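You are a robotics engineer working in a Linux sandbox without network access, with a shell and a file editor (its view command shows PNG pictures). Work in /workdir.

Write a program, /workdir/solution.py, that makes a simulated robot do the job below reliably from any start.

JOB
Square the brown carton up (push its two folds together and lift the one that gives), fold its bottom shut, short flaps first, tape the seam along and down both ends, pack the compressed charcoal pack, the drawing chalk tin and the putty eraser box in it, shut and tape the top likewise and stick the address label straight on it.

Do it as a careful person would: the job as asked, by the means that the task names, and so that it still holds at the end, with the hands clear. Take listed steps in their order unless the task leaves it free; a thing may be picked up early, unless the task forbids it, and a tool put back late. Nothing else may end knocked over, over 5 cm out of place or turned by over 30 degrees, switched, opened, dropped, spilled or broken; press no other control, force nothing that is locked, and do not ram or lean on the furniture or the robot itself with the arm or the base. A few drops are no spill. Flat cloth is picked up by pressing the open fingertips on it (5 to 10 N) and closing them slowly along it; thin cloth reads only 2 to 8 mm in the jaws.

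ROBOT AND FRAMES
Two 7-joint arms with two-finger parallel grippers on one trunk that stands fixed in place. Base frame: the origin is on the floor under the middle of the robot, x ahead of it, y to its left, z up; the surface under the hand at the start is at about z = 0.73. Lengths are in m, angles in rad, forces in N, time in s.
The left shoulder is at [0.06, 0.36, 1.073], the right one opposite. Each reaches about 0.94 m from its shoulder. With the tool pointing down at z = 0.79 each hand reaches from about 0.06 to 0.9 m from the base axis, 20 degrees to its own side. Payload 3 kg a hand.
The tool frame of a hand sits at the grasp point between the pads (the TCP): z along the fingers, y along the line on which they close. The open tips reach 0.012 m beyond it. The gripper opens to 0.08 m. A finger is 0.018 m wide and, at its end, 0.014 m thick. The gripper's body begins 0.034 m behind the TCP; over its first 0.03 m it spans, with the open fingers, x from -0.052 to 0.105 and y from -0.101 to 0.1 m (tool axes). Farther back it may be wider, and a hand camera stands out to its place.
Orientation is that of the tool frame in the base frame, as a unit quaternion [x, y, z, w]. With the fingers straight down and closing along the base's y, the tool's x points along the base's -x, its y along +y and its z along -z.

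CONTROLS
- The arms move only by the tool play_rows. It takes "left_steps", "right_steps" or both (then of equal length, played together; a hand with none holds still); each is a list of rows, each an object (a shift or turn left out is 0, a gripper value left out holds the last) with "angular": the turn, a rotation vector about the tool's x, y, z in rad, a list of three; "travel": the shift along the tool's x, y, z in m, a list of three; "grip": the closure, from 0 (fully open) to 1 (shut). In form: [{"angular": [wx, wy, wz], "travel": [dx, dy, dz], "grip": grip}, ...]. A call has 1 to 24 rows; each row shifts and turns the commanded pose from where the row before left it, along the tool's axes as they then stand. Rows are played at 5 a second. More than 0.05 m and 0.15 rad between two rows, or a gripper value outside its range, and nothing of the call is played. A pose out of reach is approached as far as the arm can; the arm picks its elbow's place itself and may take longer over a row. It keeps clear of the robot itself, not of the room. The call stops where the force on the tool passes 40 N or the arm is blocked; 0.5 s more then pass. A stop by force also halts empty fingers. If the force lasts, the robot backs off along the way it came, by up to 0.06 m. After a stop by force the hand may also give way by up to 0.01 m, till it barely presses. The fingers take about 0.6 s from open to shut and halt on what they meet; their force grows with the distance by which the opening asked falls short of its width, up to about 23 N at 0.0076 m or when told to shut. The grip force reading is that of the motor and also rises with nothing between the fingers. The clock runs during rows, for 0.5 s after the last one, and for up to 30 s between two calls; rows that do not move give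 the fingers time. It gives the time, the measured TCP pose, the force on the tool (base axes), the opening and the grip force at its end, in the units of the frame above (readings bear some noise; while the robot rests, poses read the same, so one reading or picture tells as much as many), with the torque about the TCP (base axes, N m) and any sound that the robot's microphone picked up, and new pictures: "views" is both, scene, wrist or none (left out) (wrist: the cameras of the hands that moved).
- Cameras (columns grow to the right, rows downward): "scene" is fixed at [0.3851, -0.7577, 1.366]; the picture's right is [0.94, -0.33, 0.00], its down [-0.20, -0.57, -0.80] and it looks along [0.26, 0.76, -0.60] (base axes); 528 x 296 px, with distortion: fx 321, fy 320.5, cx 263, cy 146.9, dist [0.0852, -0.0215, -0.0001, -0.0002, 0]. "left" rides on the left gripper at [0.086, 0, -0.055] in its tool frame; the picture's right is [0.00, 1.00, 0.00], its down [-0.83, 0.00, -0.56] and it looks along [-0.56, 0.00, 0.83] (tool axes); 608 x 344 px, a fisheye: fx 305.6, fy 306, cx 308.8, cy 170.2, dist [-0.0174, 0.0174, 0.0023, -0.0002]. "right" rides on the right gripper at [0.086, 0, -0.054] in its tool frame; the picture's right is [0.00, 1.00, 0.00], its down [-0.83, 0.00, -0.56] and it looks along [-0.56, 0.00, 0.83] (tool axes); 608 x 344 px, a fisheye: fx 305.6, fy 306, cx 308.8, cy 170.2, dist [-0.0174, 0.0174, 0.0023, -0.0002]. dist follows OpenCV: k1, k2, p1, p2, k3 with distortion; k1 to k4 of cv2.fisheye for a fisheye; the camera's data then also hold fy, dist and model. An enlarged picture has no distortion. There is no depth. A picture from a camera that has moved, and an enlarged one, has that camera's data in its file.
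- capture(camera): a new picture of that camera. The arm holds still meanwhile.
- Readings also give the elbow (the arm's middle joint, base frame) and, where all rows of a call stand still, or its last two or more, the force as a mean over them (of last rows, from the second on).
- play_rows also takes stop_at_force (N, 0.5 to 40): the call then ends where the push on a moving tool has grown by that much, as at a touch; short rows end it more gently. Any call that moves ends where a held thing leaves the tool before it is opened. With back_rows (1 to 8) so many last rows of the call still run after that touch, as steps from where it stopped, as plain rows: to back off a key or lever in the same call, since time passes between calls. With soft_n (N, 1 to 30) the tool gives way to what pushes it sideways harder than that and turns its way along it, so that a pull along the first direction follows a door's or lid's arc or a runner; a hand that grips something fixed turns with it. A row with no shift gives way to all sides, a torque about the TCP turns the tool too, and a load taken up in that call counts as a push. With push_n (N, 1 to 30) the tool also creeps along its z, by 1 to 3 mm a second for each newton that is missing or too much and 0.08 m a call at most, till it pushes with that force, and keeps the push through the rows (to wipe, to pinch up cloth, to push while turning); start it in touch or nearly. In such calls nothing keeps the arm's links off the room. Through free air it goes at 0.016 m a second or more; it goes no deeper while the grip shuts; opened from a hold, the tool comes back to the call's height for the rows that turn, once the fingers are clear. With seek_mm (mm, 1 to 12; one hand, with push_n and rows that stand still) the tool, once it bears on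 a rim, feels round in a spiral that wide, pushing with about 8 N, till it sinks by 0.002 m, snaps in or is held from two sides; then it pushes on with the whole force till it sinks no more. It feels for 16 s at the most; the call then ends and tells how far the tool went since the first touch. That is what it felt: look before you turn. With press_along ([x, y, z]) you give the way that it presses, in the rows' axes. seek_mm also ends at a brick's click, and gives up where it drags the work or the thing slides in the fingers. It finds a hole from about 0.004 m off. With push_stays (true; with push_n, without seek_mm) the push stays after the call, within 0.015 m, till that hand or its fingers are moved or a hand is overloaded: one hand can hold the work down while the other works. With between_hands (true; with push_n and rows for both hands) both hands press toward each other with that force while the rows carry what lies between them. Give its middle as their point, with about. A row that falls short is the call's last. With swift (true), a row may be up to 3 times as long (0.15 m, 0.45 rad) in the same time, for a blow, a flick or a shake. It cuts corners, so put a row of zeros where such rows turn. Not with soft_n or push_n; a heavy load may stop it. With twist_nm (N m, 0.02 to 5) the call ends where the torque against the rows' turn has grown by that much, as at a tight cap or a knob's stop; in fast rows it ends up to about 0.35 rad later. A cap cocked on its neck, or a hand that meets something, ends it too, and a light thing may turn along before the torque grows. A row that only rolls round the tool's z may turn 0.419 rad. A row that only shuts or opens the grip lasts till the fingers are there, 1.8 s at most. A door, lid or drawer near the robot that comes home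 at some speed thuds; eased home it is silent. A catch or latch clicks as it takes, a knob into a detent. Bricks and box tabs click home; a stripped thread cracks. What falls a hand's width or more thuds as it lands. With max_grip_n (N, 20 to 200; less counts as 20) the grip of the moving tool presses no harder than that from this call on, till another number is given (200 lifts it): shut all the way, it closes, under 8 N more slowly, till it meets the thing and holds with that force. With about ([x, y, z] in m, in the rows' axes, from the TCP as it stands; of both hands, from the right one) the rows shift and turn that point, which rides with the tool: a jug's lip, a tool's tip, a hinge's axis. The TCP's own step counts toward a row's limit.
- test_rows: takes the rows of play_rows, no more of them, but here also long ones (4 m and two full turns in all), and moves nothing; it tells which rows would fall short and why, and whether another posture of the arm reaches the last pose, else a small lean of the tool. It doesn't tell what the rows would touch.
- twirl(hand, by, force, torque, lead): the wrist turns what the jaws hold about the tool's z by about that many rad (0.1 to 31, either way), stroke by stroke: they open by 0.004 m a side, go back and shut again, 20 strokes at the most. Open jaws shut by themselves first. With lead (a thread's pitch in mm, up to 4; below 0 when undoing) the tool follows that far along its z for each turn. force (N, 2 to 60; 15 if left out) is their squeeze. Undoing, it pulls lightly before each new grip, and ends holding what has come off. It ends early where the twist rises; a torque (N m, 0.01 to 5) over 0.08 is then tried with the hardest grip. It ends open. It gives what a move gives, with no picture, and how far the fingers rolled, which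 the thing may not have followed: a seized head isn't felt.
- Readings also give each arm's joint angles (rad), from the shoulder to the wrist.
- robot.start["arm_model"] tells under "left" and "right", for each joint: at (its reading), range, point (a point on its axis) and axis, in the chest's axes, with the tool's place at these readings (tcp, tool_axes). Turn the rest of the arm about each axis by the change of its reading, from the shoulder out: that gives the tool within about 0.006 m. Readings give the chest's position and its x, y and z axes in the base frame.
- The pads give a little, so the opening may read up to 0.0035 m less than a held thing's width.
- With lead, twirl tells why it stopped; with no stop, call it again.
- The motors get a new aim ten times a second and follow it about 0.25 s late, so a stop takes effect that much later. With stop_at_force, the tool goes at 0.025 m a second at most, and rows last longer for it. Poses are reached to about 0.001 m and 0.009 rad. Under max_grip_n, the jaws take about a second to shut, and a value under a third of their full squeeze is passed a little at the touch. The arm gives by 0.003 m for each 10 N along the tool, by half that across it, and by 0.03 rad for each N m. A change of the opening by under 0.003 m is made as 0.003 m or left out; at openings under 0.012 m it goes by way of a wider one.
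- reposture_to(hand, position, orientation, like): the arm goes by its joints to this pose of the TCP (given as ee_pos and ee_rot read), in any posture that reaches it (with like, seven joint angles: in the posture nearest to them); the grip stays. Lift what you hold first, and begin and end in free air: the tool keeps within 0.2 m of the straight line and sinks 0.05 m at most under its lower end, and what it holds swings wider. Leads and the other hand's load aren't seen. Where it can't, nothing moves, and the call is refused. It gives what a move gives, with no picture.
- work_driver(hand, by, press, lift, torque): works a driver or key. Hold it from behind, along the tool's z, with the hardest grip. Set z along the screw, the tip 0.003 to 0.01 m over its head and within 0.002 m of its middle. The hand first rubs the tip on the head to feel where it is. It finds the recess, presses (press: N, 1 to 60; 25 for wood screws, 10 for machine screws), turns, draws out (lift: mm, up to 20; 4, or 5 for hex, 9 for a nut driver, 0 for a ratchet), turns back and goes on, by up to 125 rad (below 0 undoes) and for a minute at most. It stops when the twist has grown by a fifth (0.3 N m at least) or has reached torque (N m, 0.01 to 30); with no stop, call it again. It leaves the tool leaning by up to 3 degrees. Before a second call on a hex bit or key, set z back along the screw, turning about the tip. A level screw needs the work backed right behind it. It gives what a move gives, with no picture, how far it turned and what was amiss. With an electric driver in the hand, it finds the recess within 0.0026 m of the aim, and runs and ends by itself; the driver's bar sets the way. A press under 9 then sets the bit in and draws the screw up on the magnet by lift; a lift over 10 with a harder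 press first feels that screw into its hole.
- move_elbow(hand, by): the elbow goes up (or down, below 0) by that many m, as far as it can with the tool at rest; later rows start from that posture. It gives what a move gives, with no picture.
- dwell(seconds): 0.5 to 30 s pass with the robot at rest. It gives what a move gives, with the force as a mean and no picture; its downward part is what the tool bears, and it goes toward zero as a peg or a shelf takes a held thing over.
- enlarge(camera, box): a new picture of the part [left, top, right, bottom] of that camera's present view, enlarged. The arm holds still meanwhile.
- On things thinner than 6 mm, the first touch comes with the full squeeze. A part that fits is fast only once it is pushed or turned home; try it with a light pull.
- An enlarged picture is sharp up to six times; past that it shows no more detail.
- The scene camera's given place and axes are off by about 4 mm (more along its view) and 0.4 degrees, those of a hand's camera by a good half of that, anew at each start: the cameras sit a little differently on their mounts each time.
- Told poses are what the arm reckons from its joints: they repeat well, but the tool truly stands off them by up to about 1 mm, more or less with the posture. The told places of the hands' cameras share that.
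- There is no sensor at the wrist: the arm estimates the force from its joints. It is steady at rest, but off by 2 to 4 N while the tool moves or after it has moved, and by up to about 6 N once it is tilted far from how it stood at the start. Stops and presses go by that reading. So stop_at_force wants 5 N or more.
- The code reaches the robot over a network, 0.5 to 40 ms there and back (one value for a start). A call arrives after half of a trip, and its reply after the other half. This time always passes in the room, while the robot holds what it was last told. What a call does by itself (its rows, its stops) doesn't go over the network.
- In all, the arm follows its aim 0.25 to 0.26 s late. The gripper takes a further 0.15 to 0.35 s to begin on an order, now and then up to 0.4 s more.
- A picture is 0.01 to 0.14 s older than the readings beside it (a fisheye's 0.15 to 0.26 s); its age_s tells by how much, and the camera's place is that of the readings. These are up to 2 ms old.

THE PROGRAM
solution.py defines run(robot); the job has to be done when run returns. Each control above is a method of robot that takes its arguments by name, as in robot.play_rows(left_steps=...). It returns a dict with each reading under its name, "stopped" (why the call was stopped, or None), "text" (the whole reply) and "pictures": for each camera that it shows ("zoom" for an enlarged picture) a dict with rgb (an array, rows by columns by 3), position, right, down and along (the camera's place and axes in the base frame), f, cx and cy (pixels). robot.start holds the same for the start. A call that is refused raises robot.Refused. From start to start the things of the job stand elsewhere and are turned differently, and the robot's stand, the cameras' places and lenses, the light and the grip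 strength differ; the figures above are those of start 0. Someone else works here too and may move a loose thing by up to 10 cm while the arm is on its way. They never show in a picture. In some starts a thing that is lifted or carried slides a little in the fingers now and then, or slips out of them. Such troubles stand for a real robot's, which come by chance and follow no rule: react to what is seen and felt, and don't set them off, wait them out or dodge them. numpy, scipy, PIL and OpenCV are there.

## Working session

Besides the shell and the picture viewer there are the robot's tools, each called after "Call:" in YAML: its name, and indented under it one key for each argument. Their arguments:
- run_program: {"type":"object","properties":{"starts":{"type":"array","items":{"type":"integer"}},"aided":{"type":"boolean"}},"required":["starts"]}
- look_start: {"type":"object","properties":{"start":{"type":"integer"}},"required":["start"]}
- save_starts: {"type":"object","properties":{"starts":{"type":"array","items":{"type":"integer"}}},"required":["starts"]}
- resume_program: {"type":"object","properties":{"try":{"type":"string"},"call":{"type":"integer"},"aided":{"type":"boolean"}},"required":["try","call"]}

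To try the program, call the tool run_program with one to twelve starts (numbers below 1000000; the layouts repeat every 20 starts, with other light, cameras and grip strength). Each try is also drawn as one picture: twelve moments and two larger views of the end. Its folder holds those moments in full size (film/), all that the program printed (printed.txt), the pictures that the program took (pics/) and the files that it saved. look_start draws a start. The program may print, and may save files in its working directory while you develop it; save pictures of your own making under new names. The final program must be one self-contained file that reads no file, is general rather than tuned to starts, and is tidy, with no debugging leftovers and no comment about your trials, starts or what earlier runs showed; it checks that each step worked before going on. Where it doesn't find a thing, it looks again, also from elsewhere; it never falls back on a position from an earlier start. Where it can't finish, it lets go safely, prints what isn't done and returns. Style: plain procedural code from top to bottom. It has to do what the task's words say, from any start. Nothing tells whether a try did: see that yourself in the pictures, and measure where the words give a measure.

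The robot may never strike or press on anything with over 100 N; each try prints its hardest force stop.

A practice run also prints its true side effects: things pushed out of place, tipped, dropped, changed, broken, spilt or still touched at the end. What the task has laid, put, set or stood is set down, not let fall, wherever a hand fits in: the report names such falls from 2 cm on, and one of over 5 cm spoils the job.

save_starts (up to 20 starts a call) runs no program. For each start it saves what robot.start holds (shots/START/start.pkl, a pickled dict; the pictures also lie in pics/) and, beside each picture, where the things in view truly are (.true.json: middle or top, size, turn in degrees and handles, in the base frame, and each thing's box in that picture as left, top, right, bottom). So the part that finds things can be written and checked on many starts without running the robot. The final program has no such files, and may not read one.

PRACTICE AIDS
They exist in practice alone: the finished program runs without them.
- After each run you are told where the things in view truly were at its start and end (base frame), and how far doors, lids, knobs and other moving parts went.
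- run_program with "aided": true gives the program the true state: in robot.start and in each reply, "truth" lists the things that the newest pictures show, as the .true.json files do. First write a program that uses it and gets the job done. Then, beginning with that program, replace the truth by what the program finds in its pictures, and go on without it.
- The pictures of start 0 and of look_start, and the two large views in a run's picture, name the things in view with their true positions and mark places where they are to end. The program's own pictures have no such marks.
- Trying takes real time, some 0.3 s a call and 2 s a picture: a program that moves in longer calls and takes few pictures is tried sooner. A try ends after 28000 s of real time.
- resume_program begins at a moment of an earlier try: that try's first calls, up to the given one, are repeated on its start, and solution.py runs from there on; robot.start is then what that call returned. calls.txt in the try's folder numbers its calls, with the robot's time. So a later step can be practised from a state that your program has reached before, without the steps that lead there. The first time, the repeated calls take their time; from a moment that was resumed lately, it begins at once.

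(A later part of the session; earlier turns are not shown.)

```bash
cd /workdir && ls && wc -l src/*.py
```

```text
cam.py
dv.py
e1.py
e_label.py
fl.sh
kin.py
lib0.py
mk.py
mkx.py
pics
pr.sh
runs
shots
solution.py
src
start0
t1.py
t2.py
t3.py
t4.py
t5.py
t6.py
t7.py
t8.py
t9.py
tile.py
v
x.py
  193 src/a_head.py
   69 src/b_shapes.py
   99 src/c_robot.py
  239 src/d_vision.py
  496 src/e_steps.py
   71 src/z_dbg.py
 1167 total
```

```bash
cd /workdir && cat src/a_head.py src/b_shapes.py src/c_robot.py
```

```text
"""Makes up a carton, packs it, tapes it and labels it with two arms.

Poses are 4 x 4 matrices in the base frame. Lengths are in m, angles in degrees, forces in N.
A carton's frame lies in the middle of its four walls, x along the seam and z up.
"""
import cv2
import numpy as np
from scipy.optimize import least_squares
from scipy.spatial.transform import Rotation

LEFT, RIGHT = "left", "right"
HANDS = (LEFT, RIGHT)
SIDE = {LEFT: 1, RIGHT: -1}
X, Y, Z = np.eye(3)
TABLE = 0.73
TIP = 0.012                    # the fingertips reach this far beyond the TCP
FINGER_HALF = 0.009
JAWS = 0.08
CAMERA = np.array([0.086, 0, -0.055])      # in the tool's frame
OVERHEAD = TABLE + 0.31        # a hand this high clears the carton on its open flaps

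CARD = 0.0035
HALF_LENGTH, HALF_WIDTH = 0.11, 0.08       # inside
LONG_HINGE, SHORT_HINGE = 0.0455, 0.042    # above the middle of the walls
LONG_FLAP, SHORT_FLAP = 0.0815, 0.08
ON_FLAPS = LONG_HINGE + LONG_FLAP          # height of the middle while it stands on open flaps
ON_BOTTOM = LONG_HINGE + CARD / 2
LID = LONG_HINGE + CARD
FLAT_HALF = HALF_LENGTH + HALF_WIDTH
FOLD_GAP = 0.05                # the jaws' opening while they square the carton up
ASKEW = -40                    # the carton's turn at which each hand reaches one short flap

ROLLER = np.array([0.142, -0.047, 0.032])  # in the tape gun's frame, as it lies on its side
HANDLE = np.array([-0.042, -0.0125, 0.028])
HANDLE_BOX = ((-0.1525, -0.023, 0.015), (-0.0245, -0.003, 0.04))
HUB, HUB_RADIUS = np.array([0.0355, 0.0132, 0.051]), 0.037

BOARD = TABLE + 0.018
GOODS = {"charcoal pack": ("print", (0.13, 0.05, 0.024)),
         "chalk tin": ("teal", (0.095, 0.046, 0.022)),
         "eraser box": ("yellow", (0.066, 0.044, 0.034))}
LABEL_SIZE = (0.114, 0.076)
LABEL_TOP = TABLE + 0.075
LABEL_TAB = LABEL_SIZE[0] / 3  # the end that is held and bends up

STATE = {}


class Trouble(Exception):
    """A step did not go as it should."""


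# ---------------------------------------------------------------- geometry

def shift(x=0.0, y=0.0, z=0.0):
    pose = np.eye(4)
    pose[:3, 3] = x, y, z
    return pose


def turn(axis, degrees):
    pose = np.eye(4)
    pose[:3, :3] = Rotation.from_rotvec(np.radians(degrees) * axis).as_matrix()
    return pose


def placed(x, y, z, yaw):
    return shift(x, y, z) @ turn(Z, yaw)


def raised(pose, height):
    return shift(z=height) @ pose


def apply(pose, points):
    return np.asarray(points, float) @ pose[:3, :3].T + pose[:3, 3]


def yaw_of(pose):
    return np.degrees(np.arctan2(pose[1, 0], pose[0, 0]))


def wrap(degrees, period=360):
    return (degrees + period / 2) % period - period / 2


def sin(degrees):
    return np.sin(np.radians(degrees))


def cos(degrees):
    return np.cos(np.radians(degrees))


def rotation_between(a, b):
    return Rotation.from_matrix(a[:3, :3].T @ b[:3, :3]).as_rotvec()


def apart(a, b):
    """Distance and angle between two poses."""
    return np.linalg.norm(a[:3, 3] - b[:3, 3]), np.degrees(np.linalg.norm(rotation_between(a, b)))


def blend(a, b, share):
    pose = a @ turn(rotation_between(a, b), np.degrees(share))
    pose[:3, 3] = a[:3, 3] + share * (b[:3, 3] - a[:3, 3])
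    return pose


DOWN = turn(Y, 180)            # fingers down, the hand's camera toward -x
REST = {LEFT: shift(0.48, 0.16, 1.1) @ DOWN, RIGHT: shift(0.48, -0.58, 1.1) @ DOWN}


def fingertip(point, attitude, along_x=0.0, along_y=0.0):
    """The tool pose that puts a spot of the fingertips' plane at a point."""
    return shift(*point) @ attitude @ DOWN @ shift(-along_x, -along_y, -TIP)


def lookout(point, heading, distance, dip):
    """The tool pose whose camera has a point in the part of its picture that the fingers leave free."""
    eye = placed(*point, heading) @ shift(-distance * cos(dip), 0, distance * sin(dip))
    return eye @ turn(Y, dip - 64) @ DOWN @ shift(*-CAMERA)


# ---------------------------------------------------------------- where the hands go on the carton

def near_fold_stop(corner, squeeze=0.0):
    """Both fingers against the flat carton's near fold, giving room as the wall over it rises."""
    room = max(FINGER_HALF, 0.051 + (CARD - 0.058 * cos(corner)) / sin(corner))
    return fingertip((squeeze - room, 0, 0.0015), shift())


def far_fold_lift(corner, squeeze=0.0, press=0.0, lean=25):
    """The far fold in the nook of one leaning finger; measured from the near fold, like near_fold_stop."""
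    point = (2 * HALF_LENGTH + 2 * HALF_WIDTH * cos(corner) + 0.001 * sin(corner) - squeeze, 0,
             CARD + 2 * HALF_WIDTH * sin(corner) - 0.001 - press)
    return fingertip(point, turn(Y, np.interp(corner, (50, 90), (lean, 3))) @ turn(Z, 90), 0, -FOLD_GAP / 2)


def flap_pinch(side, outward):
    """Jaws on the edge of a long flap that leans outward by that angle."""
    hinge = shift(0, side * HALF_WIDTH, LONG_HINGE) @ turn(X, -side * outward)
    return hinge @ shift(0, side * CARD / 2, LONG_FLAP - 0.016) @ DOWN


def short_flap_push(hand, angle, reach):
    """One finger of the open hand on the outside of a short flap that is folded in by that angle."""
    end = -SIDE[hand]
    hinge = shift(end * HALF_LENGTH, 0, SHORT_HINGE) @ turn(Y, -end * angle)
    point = apply(hinge, (end * 0.0115, 0, reach))
    return shift(*point) @ turn(Y, end * 25) @ turn(Z, 90) @ DOWN @ shift(0, -end * 0.047, -0.005)


def long_flap_push(hand, angle, reach):
    """Both fingers on the outside of a long flap that is folded in by that angle."""
    point = apply(shift(-HALF_WIDTH, 0, LONG_HINGE) @ turn(Y, angle), (-0.0145, 0, reach))
    return turn(Z, -90 * SIDE[hand]) @ shift(*point) @ turn(Y, -35) @ DOWN @ shift(z=-0.003)


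def long_flap_spread(hand, outward, reach=0.06):
    """Both fingers on the inside of a long flap that leans outward by that angle."""
    point = apply(shift(-HALF_WIDTH, 0, LONG_HINGE) @ turn(Y, -outward), (0, 0, reach))
    return turn(Z, -90 * SIDE[hand]) @ fingertip(point, turn(Y, -20), FINGER_HALF)


def seam_hold(height):
    """A finger on each long flap at the seam's near end."""
    return fingertip((-0.06, 0, LID + height), turn(Y, -25), FINGER_HALF)


def side_hold(height):
    """Both fingers on the left long flap, out of the tape gun's way."""
    return turn(Z, -90) @ fingertip((-0.062, 0, LID + height), turn(Y, -35), FINGER_HALF)


def wall_press(hand, gap, roll, lean):
    """Fingertips end on against a long wall. At roll 0 the cameras hang down; lean lifts the wrists."""
    point = (-HALF_WIDTH - CARD - gap - FINGER_HALF * abs(sin(lean)), 0, 0)
    return turn(Y, roll) @ turn(Z, -90 * SIDE[hand]) @ fingertip(point, turn(Y, lean - 90))


def roller_at(along, height, lean):
    """The tape gun's frame with its roller over the seam and its handle leaning toward the robot."""
    upright = np.eye(4)
    upright[:3, :3] = np.column_stack([-Z, X, -Y])
    return shift(along, 0, LID + height) @ turn(Y, -lean) @ upright @ shift(*-ROLLER)


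def label_hold(crease, pitch):
    """Jaws on the label's tab, pitched down along the label; crease is the frame where the tab ends."""
    return crease @ turn(Y, pitch - 90) @ turn(Z, -90) @ DOWN @ shift(z=-0.02 - TIP)


# ---------------------------------------------------------------- shapes, as arrays of four-cornered faces

BLOCK_FACES = np.array([[[int(bit) for bit in f"{corner:03b}"] for corner in face] for face in
                        ((0, 1, 3, 2), (4, 5, 7, 6), (0, 1, 5, 4), (2, 3, 7, 6), (0, 2, 6, 4), (1, 3, 7, 5))])


def block(pose, low, high):
    return apply(pose, np.where(BLOCK_FACES, high, low))


def carton_shape(corner=90, upper=(0, 0, 0, 0), lower=0):
    """corner is the angle between the walls; upper, how far the left, right, far and near flaps are folded in."""
    x, y = HALF_WIDTH * cos(corner), HALF_WIDTH * sin(corner)
    walls = ((placed(x, y, 0, 0), HALF_LENGTH, LONG_HINGE, LONG_FLAP),
             (placed(-x, -y, 0, 180), HALF_LENGTH, LONG_HINGE, LONG_FLAP),
             (placed(HALF_LENGTH, 0, 0, corner - 180), HALF_WIDTH, SHORT_HINGE, SHORT_FLAP),
             (placed(-HALF_LENGTH, 0, 0, corner), HALF_WIDTH, SHORT_HINGE, SHORT_FLAP))
    faces = []
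    for (wall, half, hinge, flap), fold in zip(walls, upper):
        faces.append(block(wall, (-half, 0, -hinge), (half, CARD, hinge)))
        for end, angle in ((wall, fold), (wall @ turn(Y, 180), lower)):
            faces.append(block(end @ shift(z=hinge) @ turn(X, angle), (0.002 - half, 0, 0), (half - 0.002, CARD, flap)))
    return np.concatenate(faces)


def lying_frame(x, y, yaw, corner):
    """The carton's frame when it lies on the long wall whose middle is at x, y."""
    return placed(x, y, TABLE + CARD, yaw) @ turn(X, 90) @ shift(HALF_WIDTH * cos(corner), HALF_WIDTH * sin(corner))


def lying_shape(x, y, yaw, corner):
    return apply(lying_frame(x, y, yaw, corner), carton_shape(corner))


def flat_shape(x, y, yaw, corner=2):
    """The flat carton, with the middle between its two folds at x, y."""
    return lying_shape(x - HALF_WIDTH * cos(yaw), y - HALF_WIDTH * sin(yaw), yaw, corner)


def standing_shape(x, y, yaw, corner, *upper):
    return apply(placed(x, y, TABLE + ON_FLAPS, yaw), carton_shape(corner, upper))


def upright_shape(x, y, yaw, corner, *upper):
    return apply(placed(x, y, TABLE + ON_BOTTOM, yaw), carton_shape(corner, upper, 90))


def gun_shape(x, y, yaw):
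    """The tape gun's red parts: its handle, and the hub of the roll."""
    pose = placed(x, y, TABLE, yaw)
    rim = [HUB + HUB_RADIUS * np.array([cos(angle), sin(angle), 0]) for angle in range(0, 361, 20)]
    return np.concatenate([block(pose, *HANDLE_BOX), apply(pose, [[HUB] + rim[i:i + 3] for i in range(0, 18, 2)])])


def sheet_shape(length, width, height):
    """The shape of a level rectangle, by its x, y and yaw."""
    corners = [[(x * length / 2, y * width / 2, 0) for x, y in ((-1, -1), (1, -1), (1, 1), (-1, 1))]]
    return lambda x, y, yaw: apply(placed(x, y, height, yaw), corners)


def goods_shape(name, foot):
    """The coloured part of a thing whose underside is at that height, by its x, y and yaw."""
    colour, (length, width, height) = GOODS[name]
    if colour == "print":
        return sheet_shape(length - 0.006, width - 0.006, foot + height)
    half = np.array([length / 2 - 0.001, width / 2 - 0.001])
    return lambda x, y, yaw: block(placed(x, y, foot, yaw), (*-half, 0), (*half, height - 0.001))


# ---------------------------------------------------------------- moving

def call(control, **arguments):
    reply = getattr(STATE["robot"], control)(**arguments)
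    STATE["readings"].update(reply)
    return reply


def reading(hand, name):
    return STATE["readings"][f"{hand}_{name}"]


def force(hand):
    return np.array(reading(hand, "contact_force"))


def tool(hand):
    pose = shift(*reading(hand, "ee_pos"))
    pose[:3, :3] = Rotation.from_quat(reading(hand, "ee_rot")).as_matrix()
    return pose


def aim(hand):
    return STATE["aim"][hand]


def play(paths, speed=0.22, spin=40, gap=None, touch=None):
    """Takes the hands through their poses in step. With touch, tells whether a push of that force ended the move."""
    hands = list(paths)
    track = [[aim(hand) for hand in hands]]
    for goals in zip(*paths.values()):
        legs = list(zip(track[-1], goals))
        seconds = max(np.max(np.divide(apart(*leg), (speed, spin))) for leg in legs)
        count = max(1, int(np.ceil(5 * seconds - 1e-6)))
        track += [[blend(*leg, (row + 1) / count) for leg in legs] for row in range(count)]

    for first in range(1, len(track), 24):
        arguments = {"stop_at_force": touch} if touch else {}
        for index, hand in enumerate(hands):
            poses = [row[index] for row in track[first - 1:first + 24]]
            arguments[f"{hand}_steps"] = [
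                {"travel": (np.linalg.inv(a) @ b)[:3, 3].tolist(), "angular": rotation_between(a, b).tolist(),
                 **({} if gap is None else {"grip": 1 - gap / JAWS})} for a, b in zip(poses, poses[1:])]
            STATE["aim"][hand] = poses[-1]
        reply = call("play_rows", **arguments)
        STATE["heard"] += reply["text"]
        short = "out of reach" in reply["text"] or any(apart(tool(hand), aim(hand))[0] > 0.025 for hand in hands)
        if reply["stopped"] or short:
            STATE["aim"].update({hand: tool(hand) for hand in hands})
            if touch and reply["stopped"]:
                return True
            raise Trouble(reply["stopped"] or "a pose is out of reach")
    return False


def move(hand, *poses, **options):
    return play({hand: poses}, **options)


def both(pose_of, rows, **options):
    """Moves both hands through pose_of(hand, *row)."""
    return play({hand: [pose_of(hand, *row) for row in rows] for hand in HANDS}, **options)


def set_jaws(hand, gap):
    move(hand, aim(hand), gap=gap)
    return reading(hand, "opening")


def lean_and_heading(pose):
    """Splits a hand's attitude, so that its wrist can be led round the side on which it turns freely."""
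    axis = np.cross(-Z, pose[:3, 2])
    size = np.linalg.norm(axis) + 1e-9
    lean = axis / size * np.degrees(np.arctan2(size, -pose[2, 2]))
    return lean, yaw_of(turn(lean, -1) @ pose @ DOWN)


def travel(goals, height=OVERHEAD, gap=None):
    """Takes each hand up to a height, over to its goal and down to it, and lets it settle there."""
    paths = {}
    for hand, goal in goals.items():
        ends = [np.r_[pose[:2, 3], max(pose[2, 3], height), np.r_[lean_and_heading(pose)]] for pose in (aim(hand), goal)]
        paths[hand] = [shift(*spot[:3]) @ turn(spot[3:6], 1) @ turn(Z, spot[6]) @ DOWN
                       for spot in np.linspace(*ends, 4)] + [goal] * 3
    play(paths, gap=gap)
    STATE["aim"].update({hand: tool(hand) for hand in goals})


def rest(*hands):
    goals = {hand: REST[hand] for hand in hands if apart(aim(hand), REST[hand])[0] > 0.01}
    if goals:
        travel(goals)


def expect(condition, complaint):
    if not condition:
        raise Trouble(complaint)
```

```bash
cd /workdir && cat src/d_vision.py src/z_dbg.py mk.py mkx.py
```

```text
# ---------------------------------------------------------------- seeing

SURE, LIKELY = 0.8, 0.55       # shares of an outline that match


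def ramp(values, zero, one):
    return np.clip((values - zero) / (one - zero), 0, 1)


def disc(size):
    return cv2.getStructuringElement(cv2.MORPH_ELLIPSE, (size, size))


def project(view, points):
    """Fisheye pixels of points in the base frame."""
    x, y, z = np.moveaxis(apply(np.linalg.inv(view["camera"]), points), -1, 0)
    radius = np.hypot(x, y) + 1e-9
    angle = np.arctan2(radius, z)
    scale = angle * np.polyval([*view["dist"][3::-1], 1], angle ** 2) / radius
    return np.stack([view["cx"] + view["f"] * x * scale, view["cy"] + view["fy"] * y * scale], axis=-1)


def make_view(hand, picture, tool, opening):
    """A picture with its camera's pose, its colours balanced on the green table, and the fingers blanked out."""
    view = {key: picture[key] for key in ("f", "fy", "cx", "cy", "dist")}
    told = np.eye(4)
    told[:3] = np.column_stack([picture[key] for key in ("right", "down", "along", "position")])
    told[:3, :3] = Rotation.from_matrix(told[:3, :3]).as_matrix()
    view.update(hand=hand, told=told, camera=told @ STATE["mount"][hand])

    logs = np.log(cv2.GaussianBlur(np.asarray(picture["rgb"], np.float32), (0, 0), 0.6) + 3)
    red, blue = logs[..., 0] - logs[..., 1], logs[..., 2] - logs[..., 1]
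    greenish = (red > -0.36) & (red < -0.12) & (blue < 0.03) & (logs[..., 1] > 3.7)
    if greenish.mean() > 0.08:
        STATE["green"][hand] = np.median(logs[greenish], axis=0)
    logs = logs - STATE["green"][hand]
    view.update(red=logs[..., 0] - logs[..., 1] - 0.21, blue=logs[..., 2] - logs[..., 1] - 0.14,
                light=logs.mean(axis=2), hidden=np.zeros(red.shape, np.uint8))

    for side in (-1, 1):
        finger = [(x, side * (opening / 2 + y), z) for x in (-0.014, 0.014)
                  for y, z in ((-0.002, 0.015), (0.018, 0.015), (-0.002, -0.034), (0.042, -0.034))]
        cv2.fillConvexPoly(view["hidden"], cv2.convexHull(project(view, apply(tool, finger)).astype(np.int32)), 1)
    return view


def colour_map(view, colour):
    """How well each pixel fits a colour, from 0 to 1; not a number where the fingers hide the view."""
    red, blue, light = view["red"], view["blue"], view["light"]
    yellow = np.minimum(ramp(blue, -0.35, -0.75), ramp(red + 0.3 * blue, 0.06, -0.02))
    if colour == "light":
        fits = light
    elif colour == "brown":
        fits = np.minimum(ramp(red, -0.15, 0.13), ramp(blue, -0.1, -0.22)) * (1 - yellow)
    elif colour == "green":
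        fits = ramp(np.hypot(red + 0.21, blue + 0.14), 0.18, 0.1)
    elif colour == "orange":
        fits = np.minimum(ramp(red, 0.22, 0.36), ramp(blue, -0.45, -0.7))
    elif colour == "red":
        fits = np.minimum(ramp(red, 0.3, 0.8), ramp(red + blue, -0.1, 0.5))
    elif colour == "yellow":
        fits = yellow * ramp(red, -0.12, 0)
    elif colour == "teal":
        fits = ramp(red, -0.28, -0.5) * ramp(light, -2.1, -1.7)
    elif colour == "print":
        ground = cv2.morphologyEx(light, cv2.MORPH_OPEN, disc(9))
        tint = cv2.dilate(np.hypot(*(cv2.blur(hue, (5, 5)) for hue in (red, blue))), disc(3))
        fits = ramp(np.exp(light) - np.exp(ground), 0.08, 0.2) * ramp(ground, 0.1, -0.1) * ramp(tint, 0.22, 0.16)
    else:
        fits = ramp(light, 0.15, 0.55) * ramp(np.hypot(red, blue), 0.26, 0.1)
    if colour in ("yellow", "teal", "print", "white"):
        fits = cv2.morphologyEx(fits, cv2.MORPH_CLOSE, disc(21 if colour == "print" else 9))
    return np.where(view["hidden"], np.nan, fits).astype(np.float32)


def sample(view, colour, points):
    """The colour's fit at a table of points in the base frame; not a number where they are out of sight."""
    if ("map", colour) not in view:
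        view["map", colour] = colour_map(view, colour)
    pixels = project(view, points).astype(np.float32)
    return cv2.remap(view["map", colour], pixels[..., 0], pixels[..., 1], cv2.INTER_LINEAR, borderValue=np.nan)


def on_edges(faces, edge, share):
    starts, ends = faces.reshape(-1, 3), np.roll(faces, -1, axis=1).reshape(-1, 3)
    return starts[edge] + share[:, None] * (ends - starts)[edge]


def outline(faces, view):
    """Spots on a shape's outline in a view: each one's edge, its share along that edge, and the way outward."""
    eye = view["camera"][:3, 3]
    runs = (np.roll(faces, -1, axis=1) - faces).reshape(-1, 3)
    counts = np.round(np.linalg.norm(runs, axis=1) / 0.008).astype(int)
    edge = np.repeat(np.arange(len(runs)), counts)
    share = np.concatenate([(np.arange(count) + 0.5) / max(count, 1) for count in counts])
    rays = on_edges(faces, edge, share) - eye
    across = np.cross(runs[edge], rays)
    across /= np.linalg.norm(across, axis=1, keepdims=True)
    fences = np.cross(faces - eye, runs.reshape(faces.shape)).reshape(-1, 3)

    def covered(step):
        sides = ((rays + step * across) @ fences.T > 0).reshape(len(rays), -1, 4).sum(axis=2)
        return (sides % 4 == 0).any(axis=1)

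    ahead, behind = covered(0.0003) | covered(0.005), covered(-0.0003) | covered(-0.005)
    keep = ahead != behind
    return edge[keep], share[keep], np.where(ahead[:, None], -across, across)[keep]


def edge_targets(faces, view, colour, span):
    """Where the colour ends near each visible spot of the outline, as (edge, share, way outward, point, offset)."""
    edge, share, outward = outline(faces, view)
    points = on_edges(faces, edge, share)
    offsets = np.arange(-span - 0.004, span + 0.00401, 0.00025)
    profiles = sample(view, colour, points[:, None] + offsets[:, None] * outward[:, None])
    seen = ~np.isnan(profiles[:, np.abs(offsets) < 0.004]).any(axis=1)
    kernel = np.sign(np.arange(16, -17, -1)) * np.hanning(35)[1:-1]
    drops = np.lib.stride_tricks.sliding_window_view(profiles, 33, axis=1) @ kernel / kernel[:16].sum()
    drops = np.nan_to_num(drops) * (1 - 0.3 * np.abs(offsets[16:-16]) / span)
    found = seen & (drops.max(axis=1) > 0.2)
    offset = offsets[16:-16][drops.argmax(axis=1)]
    targets = points + offset[:, None] * outward
    match = (found & (np.abs(offset) < 0.003)).sum() / max(seen.sum(), 0.4 * len(seen), 1)
    return edge[found], share[found], outward[found], targets[found], match


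def mount_error(numbers):
    return shift(*numbers[:3]) @ turn(numbers[3:], 1)


def fit(views, colour, shape, guess, spread, mounts=False):
    """Adjusts a shape's numbers till its outline lies on the colour's edges. Gives them, and the share that matches.

    With mounts, six more numbers for each hand tell how its camera sits off the told place.
    """
    count = len(guess)
    guess = np.r_[guess, np.zeros(12 * mounts)]
    spread = np.r_[spread, np.tile(np.repeat((0.001, 0.1), 3), 2 * mounts)]

    def faces_in_views(steps):
        numbers = guess + steps * spread
        faces = shape(*numbers[:count])
        if not mounts:
            return [faces] * len(views)
        errors = dict(zip(HANDS, numbers[count:].reshape(2, 6)))
        return [apply(view["camera"] @ np.linalg.inv(view["told"] @ mount_error(errors[view["hand"]])), faces)
                for view in views]

    def misses(steps):
        return np.concatenate([steps] + [1000 * np.sum((on_edges(faces, edge, share) - points) * outward, axis=1)
                                         for faces, (edge, share, outward, points, _) in zip(faces_in_views(steps), targets)])

    best = np.zeros(len(guess))
    for span in (0.02, 0.012, 0.006, 0.004):
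        targets = [edge_targets(faces, view, colour, span) for faces, view in zip(faces_in_views(best), views)]
        best = least_squares(misses, best, loss="cauchy", f_scale=200 * span, max_nfev=8).x
    match = np.mean([edge_targets(faces, view, colour, 0.006)[-1] for faces, view in zip(faces_in_views(best), views)])
    return guess + best * spread, match


def search(views, colour, shape, guess, reach, yaws, step):
    """The x, y and yaw on a grid round the guess at which the shape best fits the colour."""
    line = np.arange(-np.ceil(reach / step), np.ceil(reach / step) + 1) * step
    moves = np.array([(x, y, 0) for x in line for y in line if np.hypot(x, y) < reach + step])
    best = (-np.inf, guess)
    for yaw in yaws:
        faces = shape(*guess[:2], guess[2] + yaw, *guess[3:])
        scores = np.zeros(len(moves))
        for view in views:
            edge, share, outward = outline(faces, view)
            pick = np.linspace(0, len(edge) - 1, 60).astype(int)
            points = on_edges(faces, edge[pick], share[pick]) + moves[:, None]
            for side in (-1, 1):
                fits = sample(view, colour, points + side * step * outward[pick])
                scores -= side * np.nan_to_num(fits - 0.5).mean(axis=1)
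        if scores.max() > best[0]:
            x, y, _ = moves[scores.argmax()]
            best = (scores.max(), (guess[0] + x, guess[1] + y, guess[2] + yaw, *guess[3:]))
    return best[1]


def pictures(hands):
    return [make_view(hand, call("capture", camera=hand)["pictures"][hand], tool(hand), reading(hand, "opening"))
            for hand in hands]


def look_at(point, hands, heading, distance, dip):
    """Pictures of a point, each hand looking from its own side."""
    travel({hand: lookout(point, -SIDE[hand] * heading, distance, dip) for hand in hands})
    return pictures(hands)


def spot(views, colour, shape, guess, spread, reach=0.13, yaws=range(-30, 31, 10), step=0.012):
    """Fits a shape at the guess, and searches round it where that is no good."""
    numbers, match = fit(views, colour, shape, guess, spread)
    if match > SURE:
        return numbers, match
    searched = fit(views, colour, shape, search(views, colour, shape, guess, reach, yaws, step), spread)
    return searched if searched[1] > match else (numbers, match)


def find_carton(shape, guess, spread, height):
    """Looks at the carton with both hands' cameras, from further sides if need be."""
    for heading, distance, reach in ((45, 0.45, 0.13), (65, 0.5, 0.2), (35, 0.55, 0.3)):
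        STATE["views"] = look_at((*STATE["carton"][:2], TABLE + height), HANDS, heading, distance, 46)
        numbers, match = spot(STATE["views"], "brown", shape, (*STATE["carton"], *guess), (0.03, 0.03, 10, *spread), reach)
        if match > LIKELY:
            STATE["carton"] = numbers[:3]
            return numbers
    raise Trouble("the carton is not seen as it should be")


def find_small(hand, name, colour, shape, reach=0.13):
    """Looks for a thing with one hand's camera, from further sides if need be."""
    x, y, _ = STATE[name]
    for heading, distance, wider in ((0, 0.36, 0), (50, 0.4, 0.05), (-40, 0.5, 0.2)):
        views = look_at((x, y, TABLE + 0.03), [hand], heading, distance, 64)
        numbers, match = spot(views, colour, shape, STATE[name], (0.03, 0.03, 20), reach + wider, range(-180, 180, 15), 0.01)
        if match > LIKELY:
            STATE[name] = numbers
            return
    raise Trouble(f"the {name} is not to be seen")


def hover_over(hand, name, colour, shape, hover_of, gap):
    """Brings a hand close to a thing, till a look from there shows the thing where the hand expects it."""
    for _ in range(4):
        travel({hand: hover_of(*STATE[name])}, TABLE + 0.2, gap)
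        numbers, match = spot(pictures([hand]), colour, shape, STATE[name], (0.03, 0.03, 20), step=0.008)
        if match <= LIKELY:
            find_small(hand, name, colour, shape)
            continue
        distance, angle = apart(hover_of(*numbers), hover_of(*STATE[name]))
        STATE[name] = numbers
        if distance < 0.012 and angle < 6:
            return numbers
    raise Trouble(f"the {name} is not seen clearly enough")




# ================================================================ development only
import pickle, base64, time, traceback
np.set_printoptions(suppress=True, linewidth=170, precision=3)
DBG = {'n': FIRST_CALL, 'T': {}, 'fresh': {}, 'k': 0, 'log': []}
_call, _make_view, _fit, _attempt, _begin, _run, _spot, _plan, _play = call, make_view, fit, attempt, begin, run, spot, plan_places, play
SHORT = {'brown': 'brown carton', 'red': 'red tape gun', 'print': 'compressed charcoal pack', 'teal': 'drawing chalk tin', 'yellow': 'putty eraser box', 'white': 'address label'}
def note(r):
    tr = r.get('truth')
    if tr:
        tr = tr['things'] if isinstance(tr, dict) else tr
        DBG['fresh'] = {t['name']: t for t in tr}; DBG['T'].update(DBG['fresh'])
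def call(control, **a):
    r = _call(control, **a); DBG['n'] += 1; note(r)
    extra = [l for l in r['text'].split('\n') if l and not l.startswith(('time', 'left_', 'right_', 'chest', 'left joints', 'right joints', 'truth'))]
    import sys
    f = sys._getframe(1); names = []
    while f and len(names) < 3:
        if f.f_code.co_name not in ('play', 'move', 'both', '<listcomp>', '<lambda>', 'attempt', 'run', '<genexpr>'): names.append('%s:%d' % (f.f_code.co_name, f.f_lineno))
        f = f.f_back
    DBG['log'].append('%d t%.0f %s %s | %s | %s | %s' % (DBG['n'], r.get('time', 0), control[:4], '<'.join(names[:2]), ' '.join('%s%s F%s o%.4f' % (h[0].upper(), reading(h, 'ee_pos'), reading(h, 'contact_force'), reading(h, 'opening')) for h in HANDS if control == 'dwell' or h + '_steps' in a), angles(), ' '.join(extra)[:200]))
    if extra and 'stop_at_force' not in a and control != 'capture': print('   #%d' % DBG['n'], names[0], ' '.join(extra)[:160])
    return r
def angles():
    T = DBG['fresh']; c = T.get('brown carton')
    s = ' '.join(''.join(w[0] for w in k.split()[2:]) + '=%.0f' % t['now'] for k, t in sorted(T.items()) if 'now' in t and abs(t['now']) > 1.5 and 'back wall' not in k and 'right wall' not in k)
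    return s + (' c%s y%.0f t%.0f' % (c['centre'], c['yaw'], c['tilt']) if c else '')
def make_view(hand, picture, tool, opening):
    v = _make_view(hand, picture, tool, opening); DBG['k'] += 1; v['id'] = DBG['n']
    p = {k: x for k, x in picture.items() if k != 'rgb'}
    pickle.dump(dict(hand=hand, picture=p, tool=tool, opening=opening, truth=DBG['fresh'], mount=STATE['mount'], green=dict(STATE['green'])), open('view%03d.pkl' % DBG['n'], 'wb'))
    return v
def true_pose(colour, shape):
    T = DBG['fresh']; t = T.get(SHORT[colour])
    if not t: return None
    x, y, a = *t['centre'][:2], t['yaw']
    if colour == 'red': return x + 0.0047 * sin(a), y - 0.0047 * cos(a), a
    if colour == 'white': return x, y, a + 90
    if shape is flat_shape: return x + 0.08 * cos(a), y + 0.08 * sin(a), a
    if shape in (standing_shape, upright_shape):
        b = T.get('brown carton back wall')
        return b and ((x + b['centre'][0]) / 2, (y + b['centre'][1]) / 2, a)
    return x, y, a
def fit(views, colour, shape, guess, spread, mounts=False):
    t0 = time.process_time(); n, q = _fit(views, colour, shape, guess, spread, mounts); t = true_pose(colour, shape)
    print('  fit %s %s %s q%.2f (%.3f %.3f %.1f)%s%s' % (views[0].get('id'), colour, getattr(shape, '__name__', '')[:4].strip('<lam') if colour != 'brown' else shape.__name__[:4], q, *n[:3], ' ' + str(np.round(n[3:]).astype(int)) if len(n) > 3 and not mounts else '',
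          ' err %.1f %.1f %.1f' % ((n[0] - t[0]) * 1000, (n[1] - t[1]) * 1000, wrap(n[2] - t[2], 180)) if t else ''), angles().split(' c[')[0] if len(n) > 3 and t and not mounts else '')
    if mounts: print('  mounts', (n[3:].reshape(2, 6) * [1000, 1000, 1000, 1, 1, 1]).round(1).tolist())
    return n, q
def plan_places(*a):
    _plan(*a); print('  places', {k: tuple(round(float(x), 3) for x in v[:2]) for k, v in STATE['place'].items()})
def begin(robot):
    _begin(robot); note(robot.start)
    if RESUME: STATE.update(pickle.loads(base64.b64decode(RESUME)))
    if RESUME and RESYNC: STATE['aim'] = {h: tool(h) for h in HANDS}
class Stop(Exception): pass
def attempt(step, *a, **k):
    index = [s for _, s in JOB].index(step) if step in [s for _, s in JOB] else None
    if index is not None:
        if index < FIRST: return True
        if index > LAST: raise Stop()
        pickle.dump({k: v for k, v in STATE.items() if k not in ('robot', 'readings', 'views', 'heard')}, open('state_%02d_%d.pkl' % (index, DBG['n']), 'wb'))
        print('== %d %s  #%d t%.0f' % (index, JOB[index][0], DBG['n'], STATE['readings']['time']))
    return _attempt(step, *a, **k)
def run(robot):
    try: _run(robot)
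    except Stop: pickle.dump({k: v for k, v in STATE.items() if k not in ('robot', 'readings', 'views', 'heard')}, open('state_%02d_%d.pkl' % (LAST + 1, DBG['n']), 'wb'))
    except Exception: print(traceback.format_exc())
    print('end #%d t%.0f cpu %.0f' % (DBG['n'], STATE['readings']['time'], time.process_time()))
    open('log.txt', 'w').write('\n'.join(DBG['log']) + '\n')
#!/usr/bin/env python3
# mk.py final | mk.py [last] | mk.py resume <try> <first> [last]
import sys,glob,base64
src=''.join(open(f'/workdir/src/{f}.py').read() for f in ('a_head','b_shapes','c_robot','d_vision','e_steps'))
a=sys.argv[1:]
if a[:1]!=['final']:
    first,last,call,res=0,99,0,None
    if a[:1]==['resume']:
        first=int(a[2]); f=glob.glob(f'/workdir/runs/{a[1]}*/state_{first:02d}_*.pkl'); assert len(f)==1,f; f=f[0]
        call=int(f[:-4].split('_')[-1]); res=base64.b64encode(open(f,'rb').read()).decode(); last=int(a[3]) if a[3:] else 99
        print('resume',f.split('/')[-2],'call',call)
    elif a: last=int(a[0])
    src+=f'\n\nFIRST,LAST,FIRST_CALL,RESYNC,RESUME={first},{last},{call},False,{res!r}\n'+open('/workdir/src/z_dbg.py').read()
open('/workdir/solution.py','w').write(src); compile(src,'solution.py','exec')
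#!/usr/bin/env python3
# mkx.py <try> <state step> <call> <experiment file>: experiment() runs with that step's STATE, aim = measured
import sys,glob,base64
src=''.join(open(f'/workdir/src/{f}.py').read() for f in ('a_head','b_shapes','c_robot','d_vision','e_steps'))
t,first,call,x=sys.argv[1:]
f=glob.glob(f'/workdir/runs/{t}*/state_{int(first):02d}_*.pkl')[0]
res=base64.b64encode(open(f,'rb').read()).decode()
src+=f'\n\nFIRST,LAST,FIRST_CALL,RESYNC,RESUME=0,99,{call},{int(f[:-4].split("_")[-1])!=int(call)},{res!r}\n'+open('/workdir/src/z_dbg.py').read()+'''
def zoom(name,c,half=0.25):
    p=DBG.get('scene') or call('capture',camera='scene')['pictures']['scene']; DBG['scene']=p
    d=np.array(c)-p['position']; z=d@p['along']; u=p['cx']+p['f']*(d@p['right'])/z; v=p['cy']+p['f']*(d@p['down'])/z; r=p['f']*half/z
    cv2.imwrite(name+'.png',np.asarray(call('enlarge',camera='scene',box=[int(b) for b in (max(0,u-r),max(0,v-r),min(527,u+r),min(295,v+r))])['pictures']['zoom']['rgb'])[:,:,::-1])
def snap(name,hand): cv2.imwrite(name+'.png',np.asarray(call('capture',camera=hand)['pictures'][hand]['rgb'])[:,:,::-1])
'''+open(x).read()+'\ndef _run(robot):\n    begin(robot); experiment()\n'
open('/workdir/solution.py','w').write(src); compile(src,'solution.py','exec')
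```

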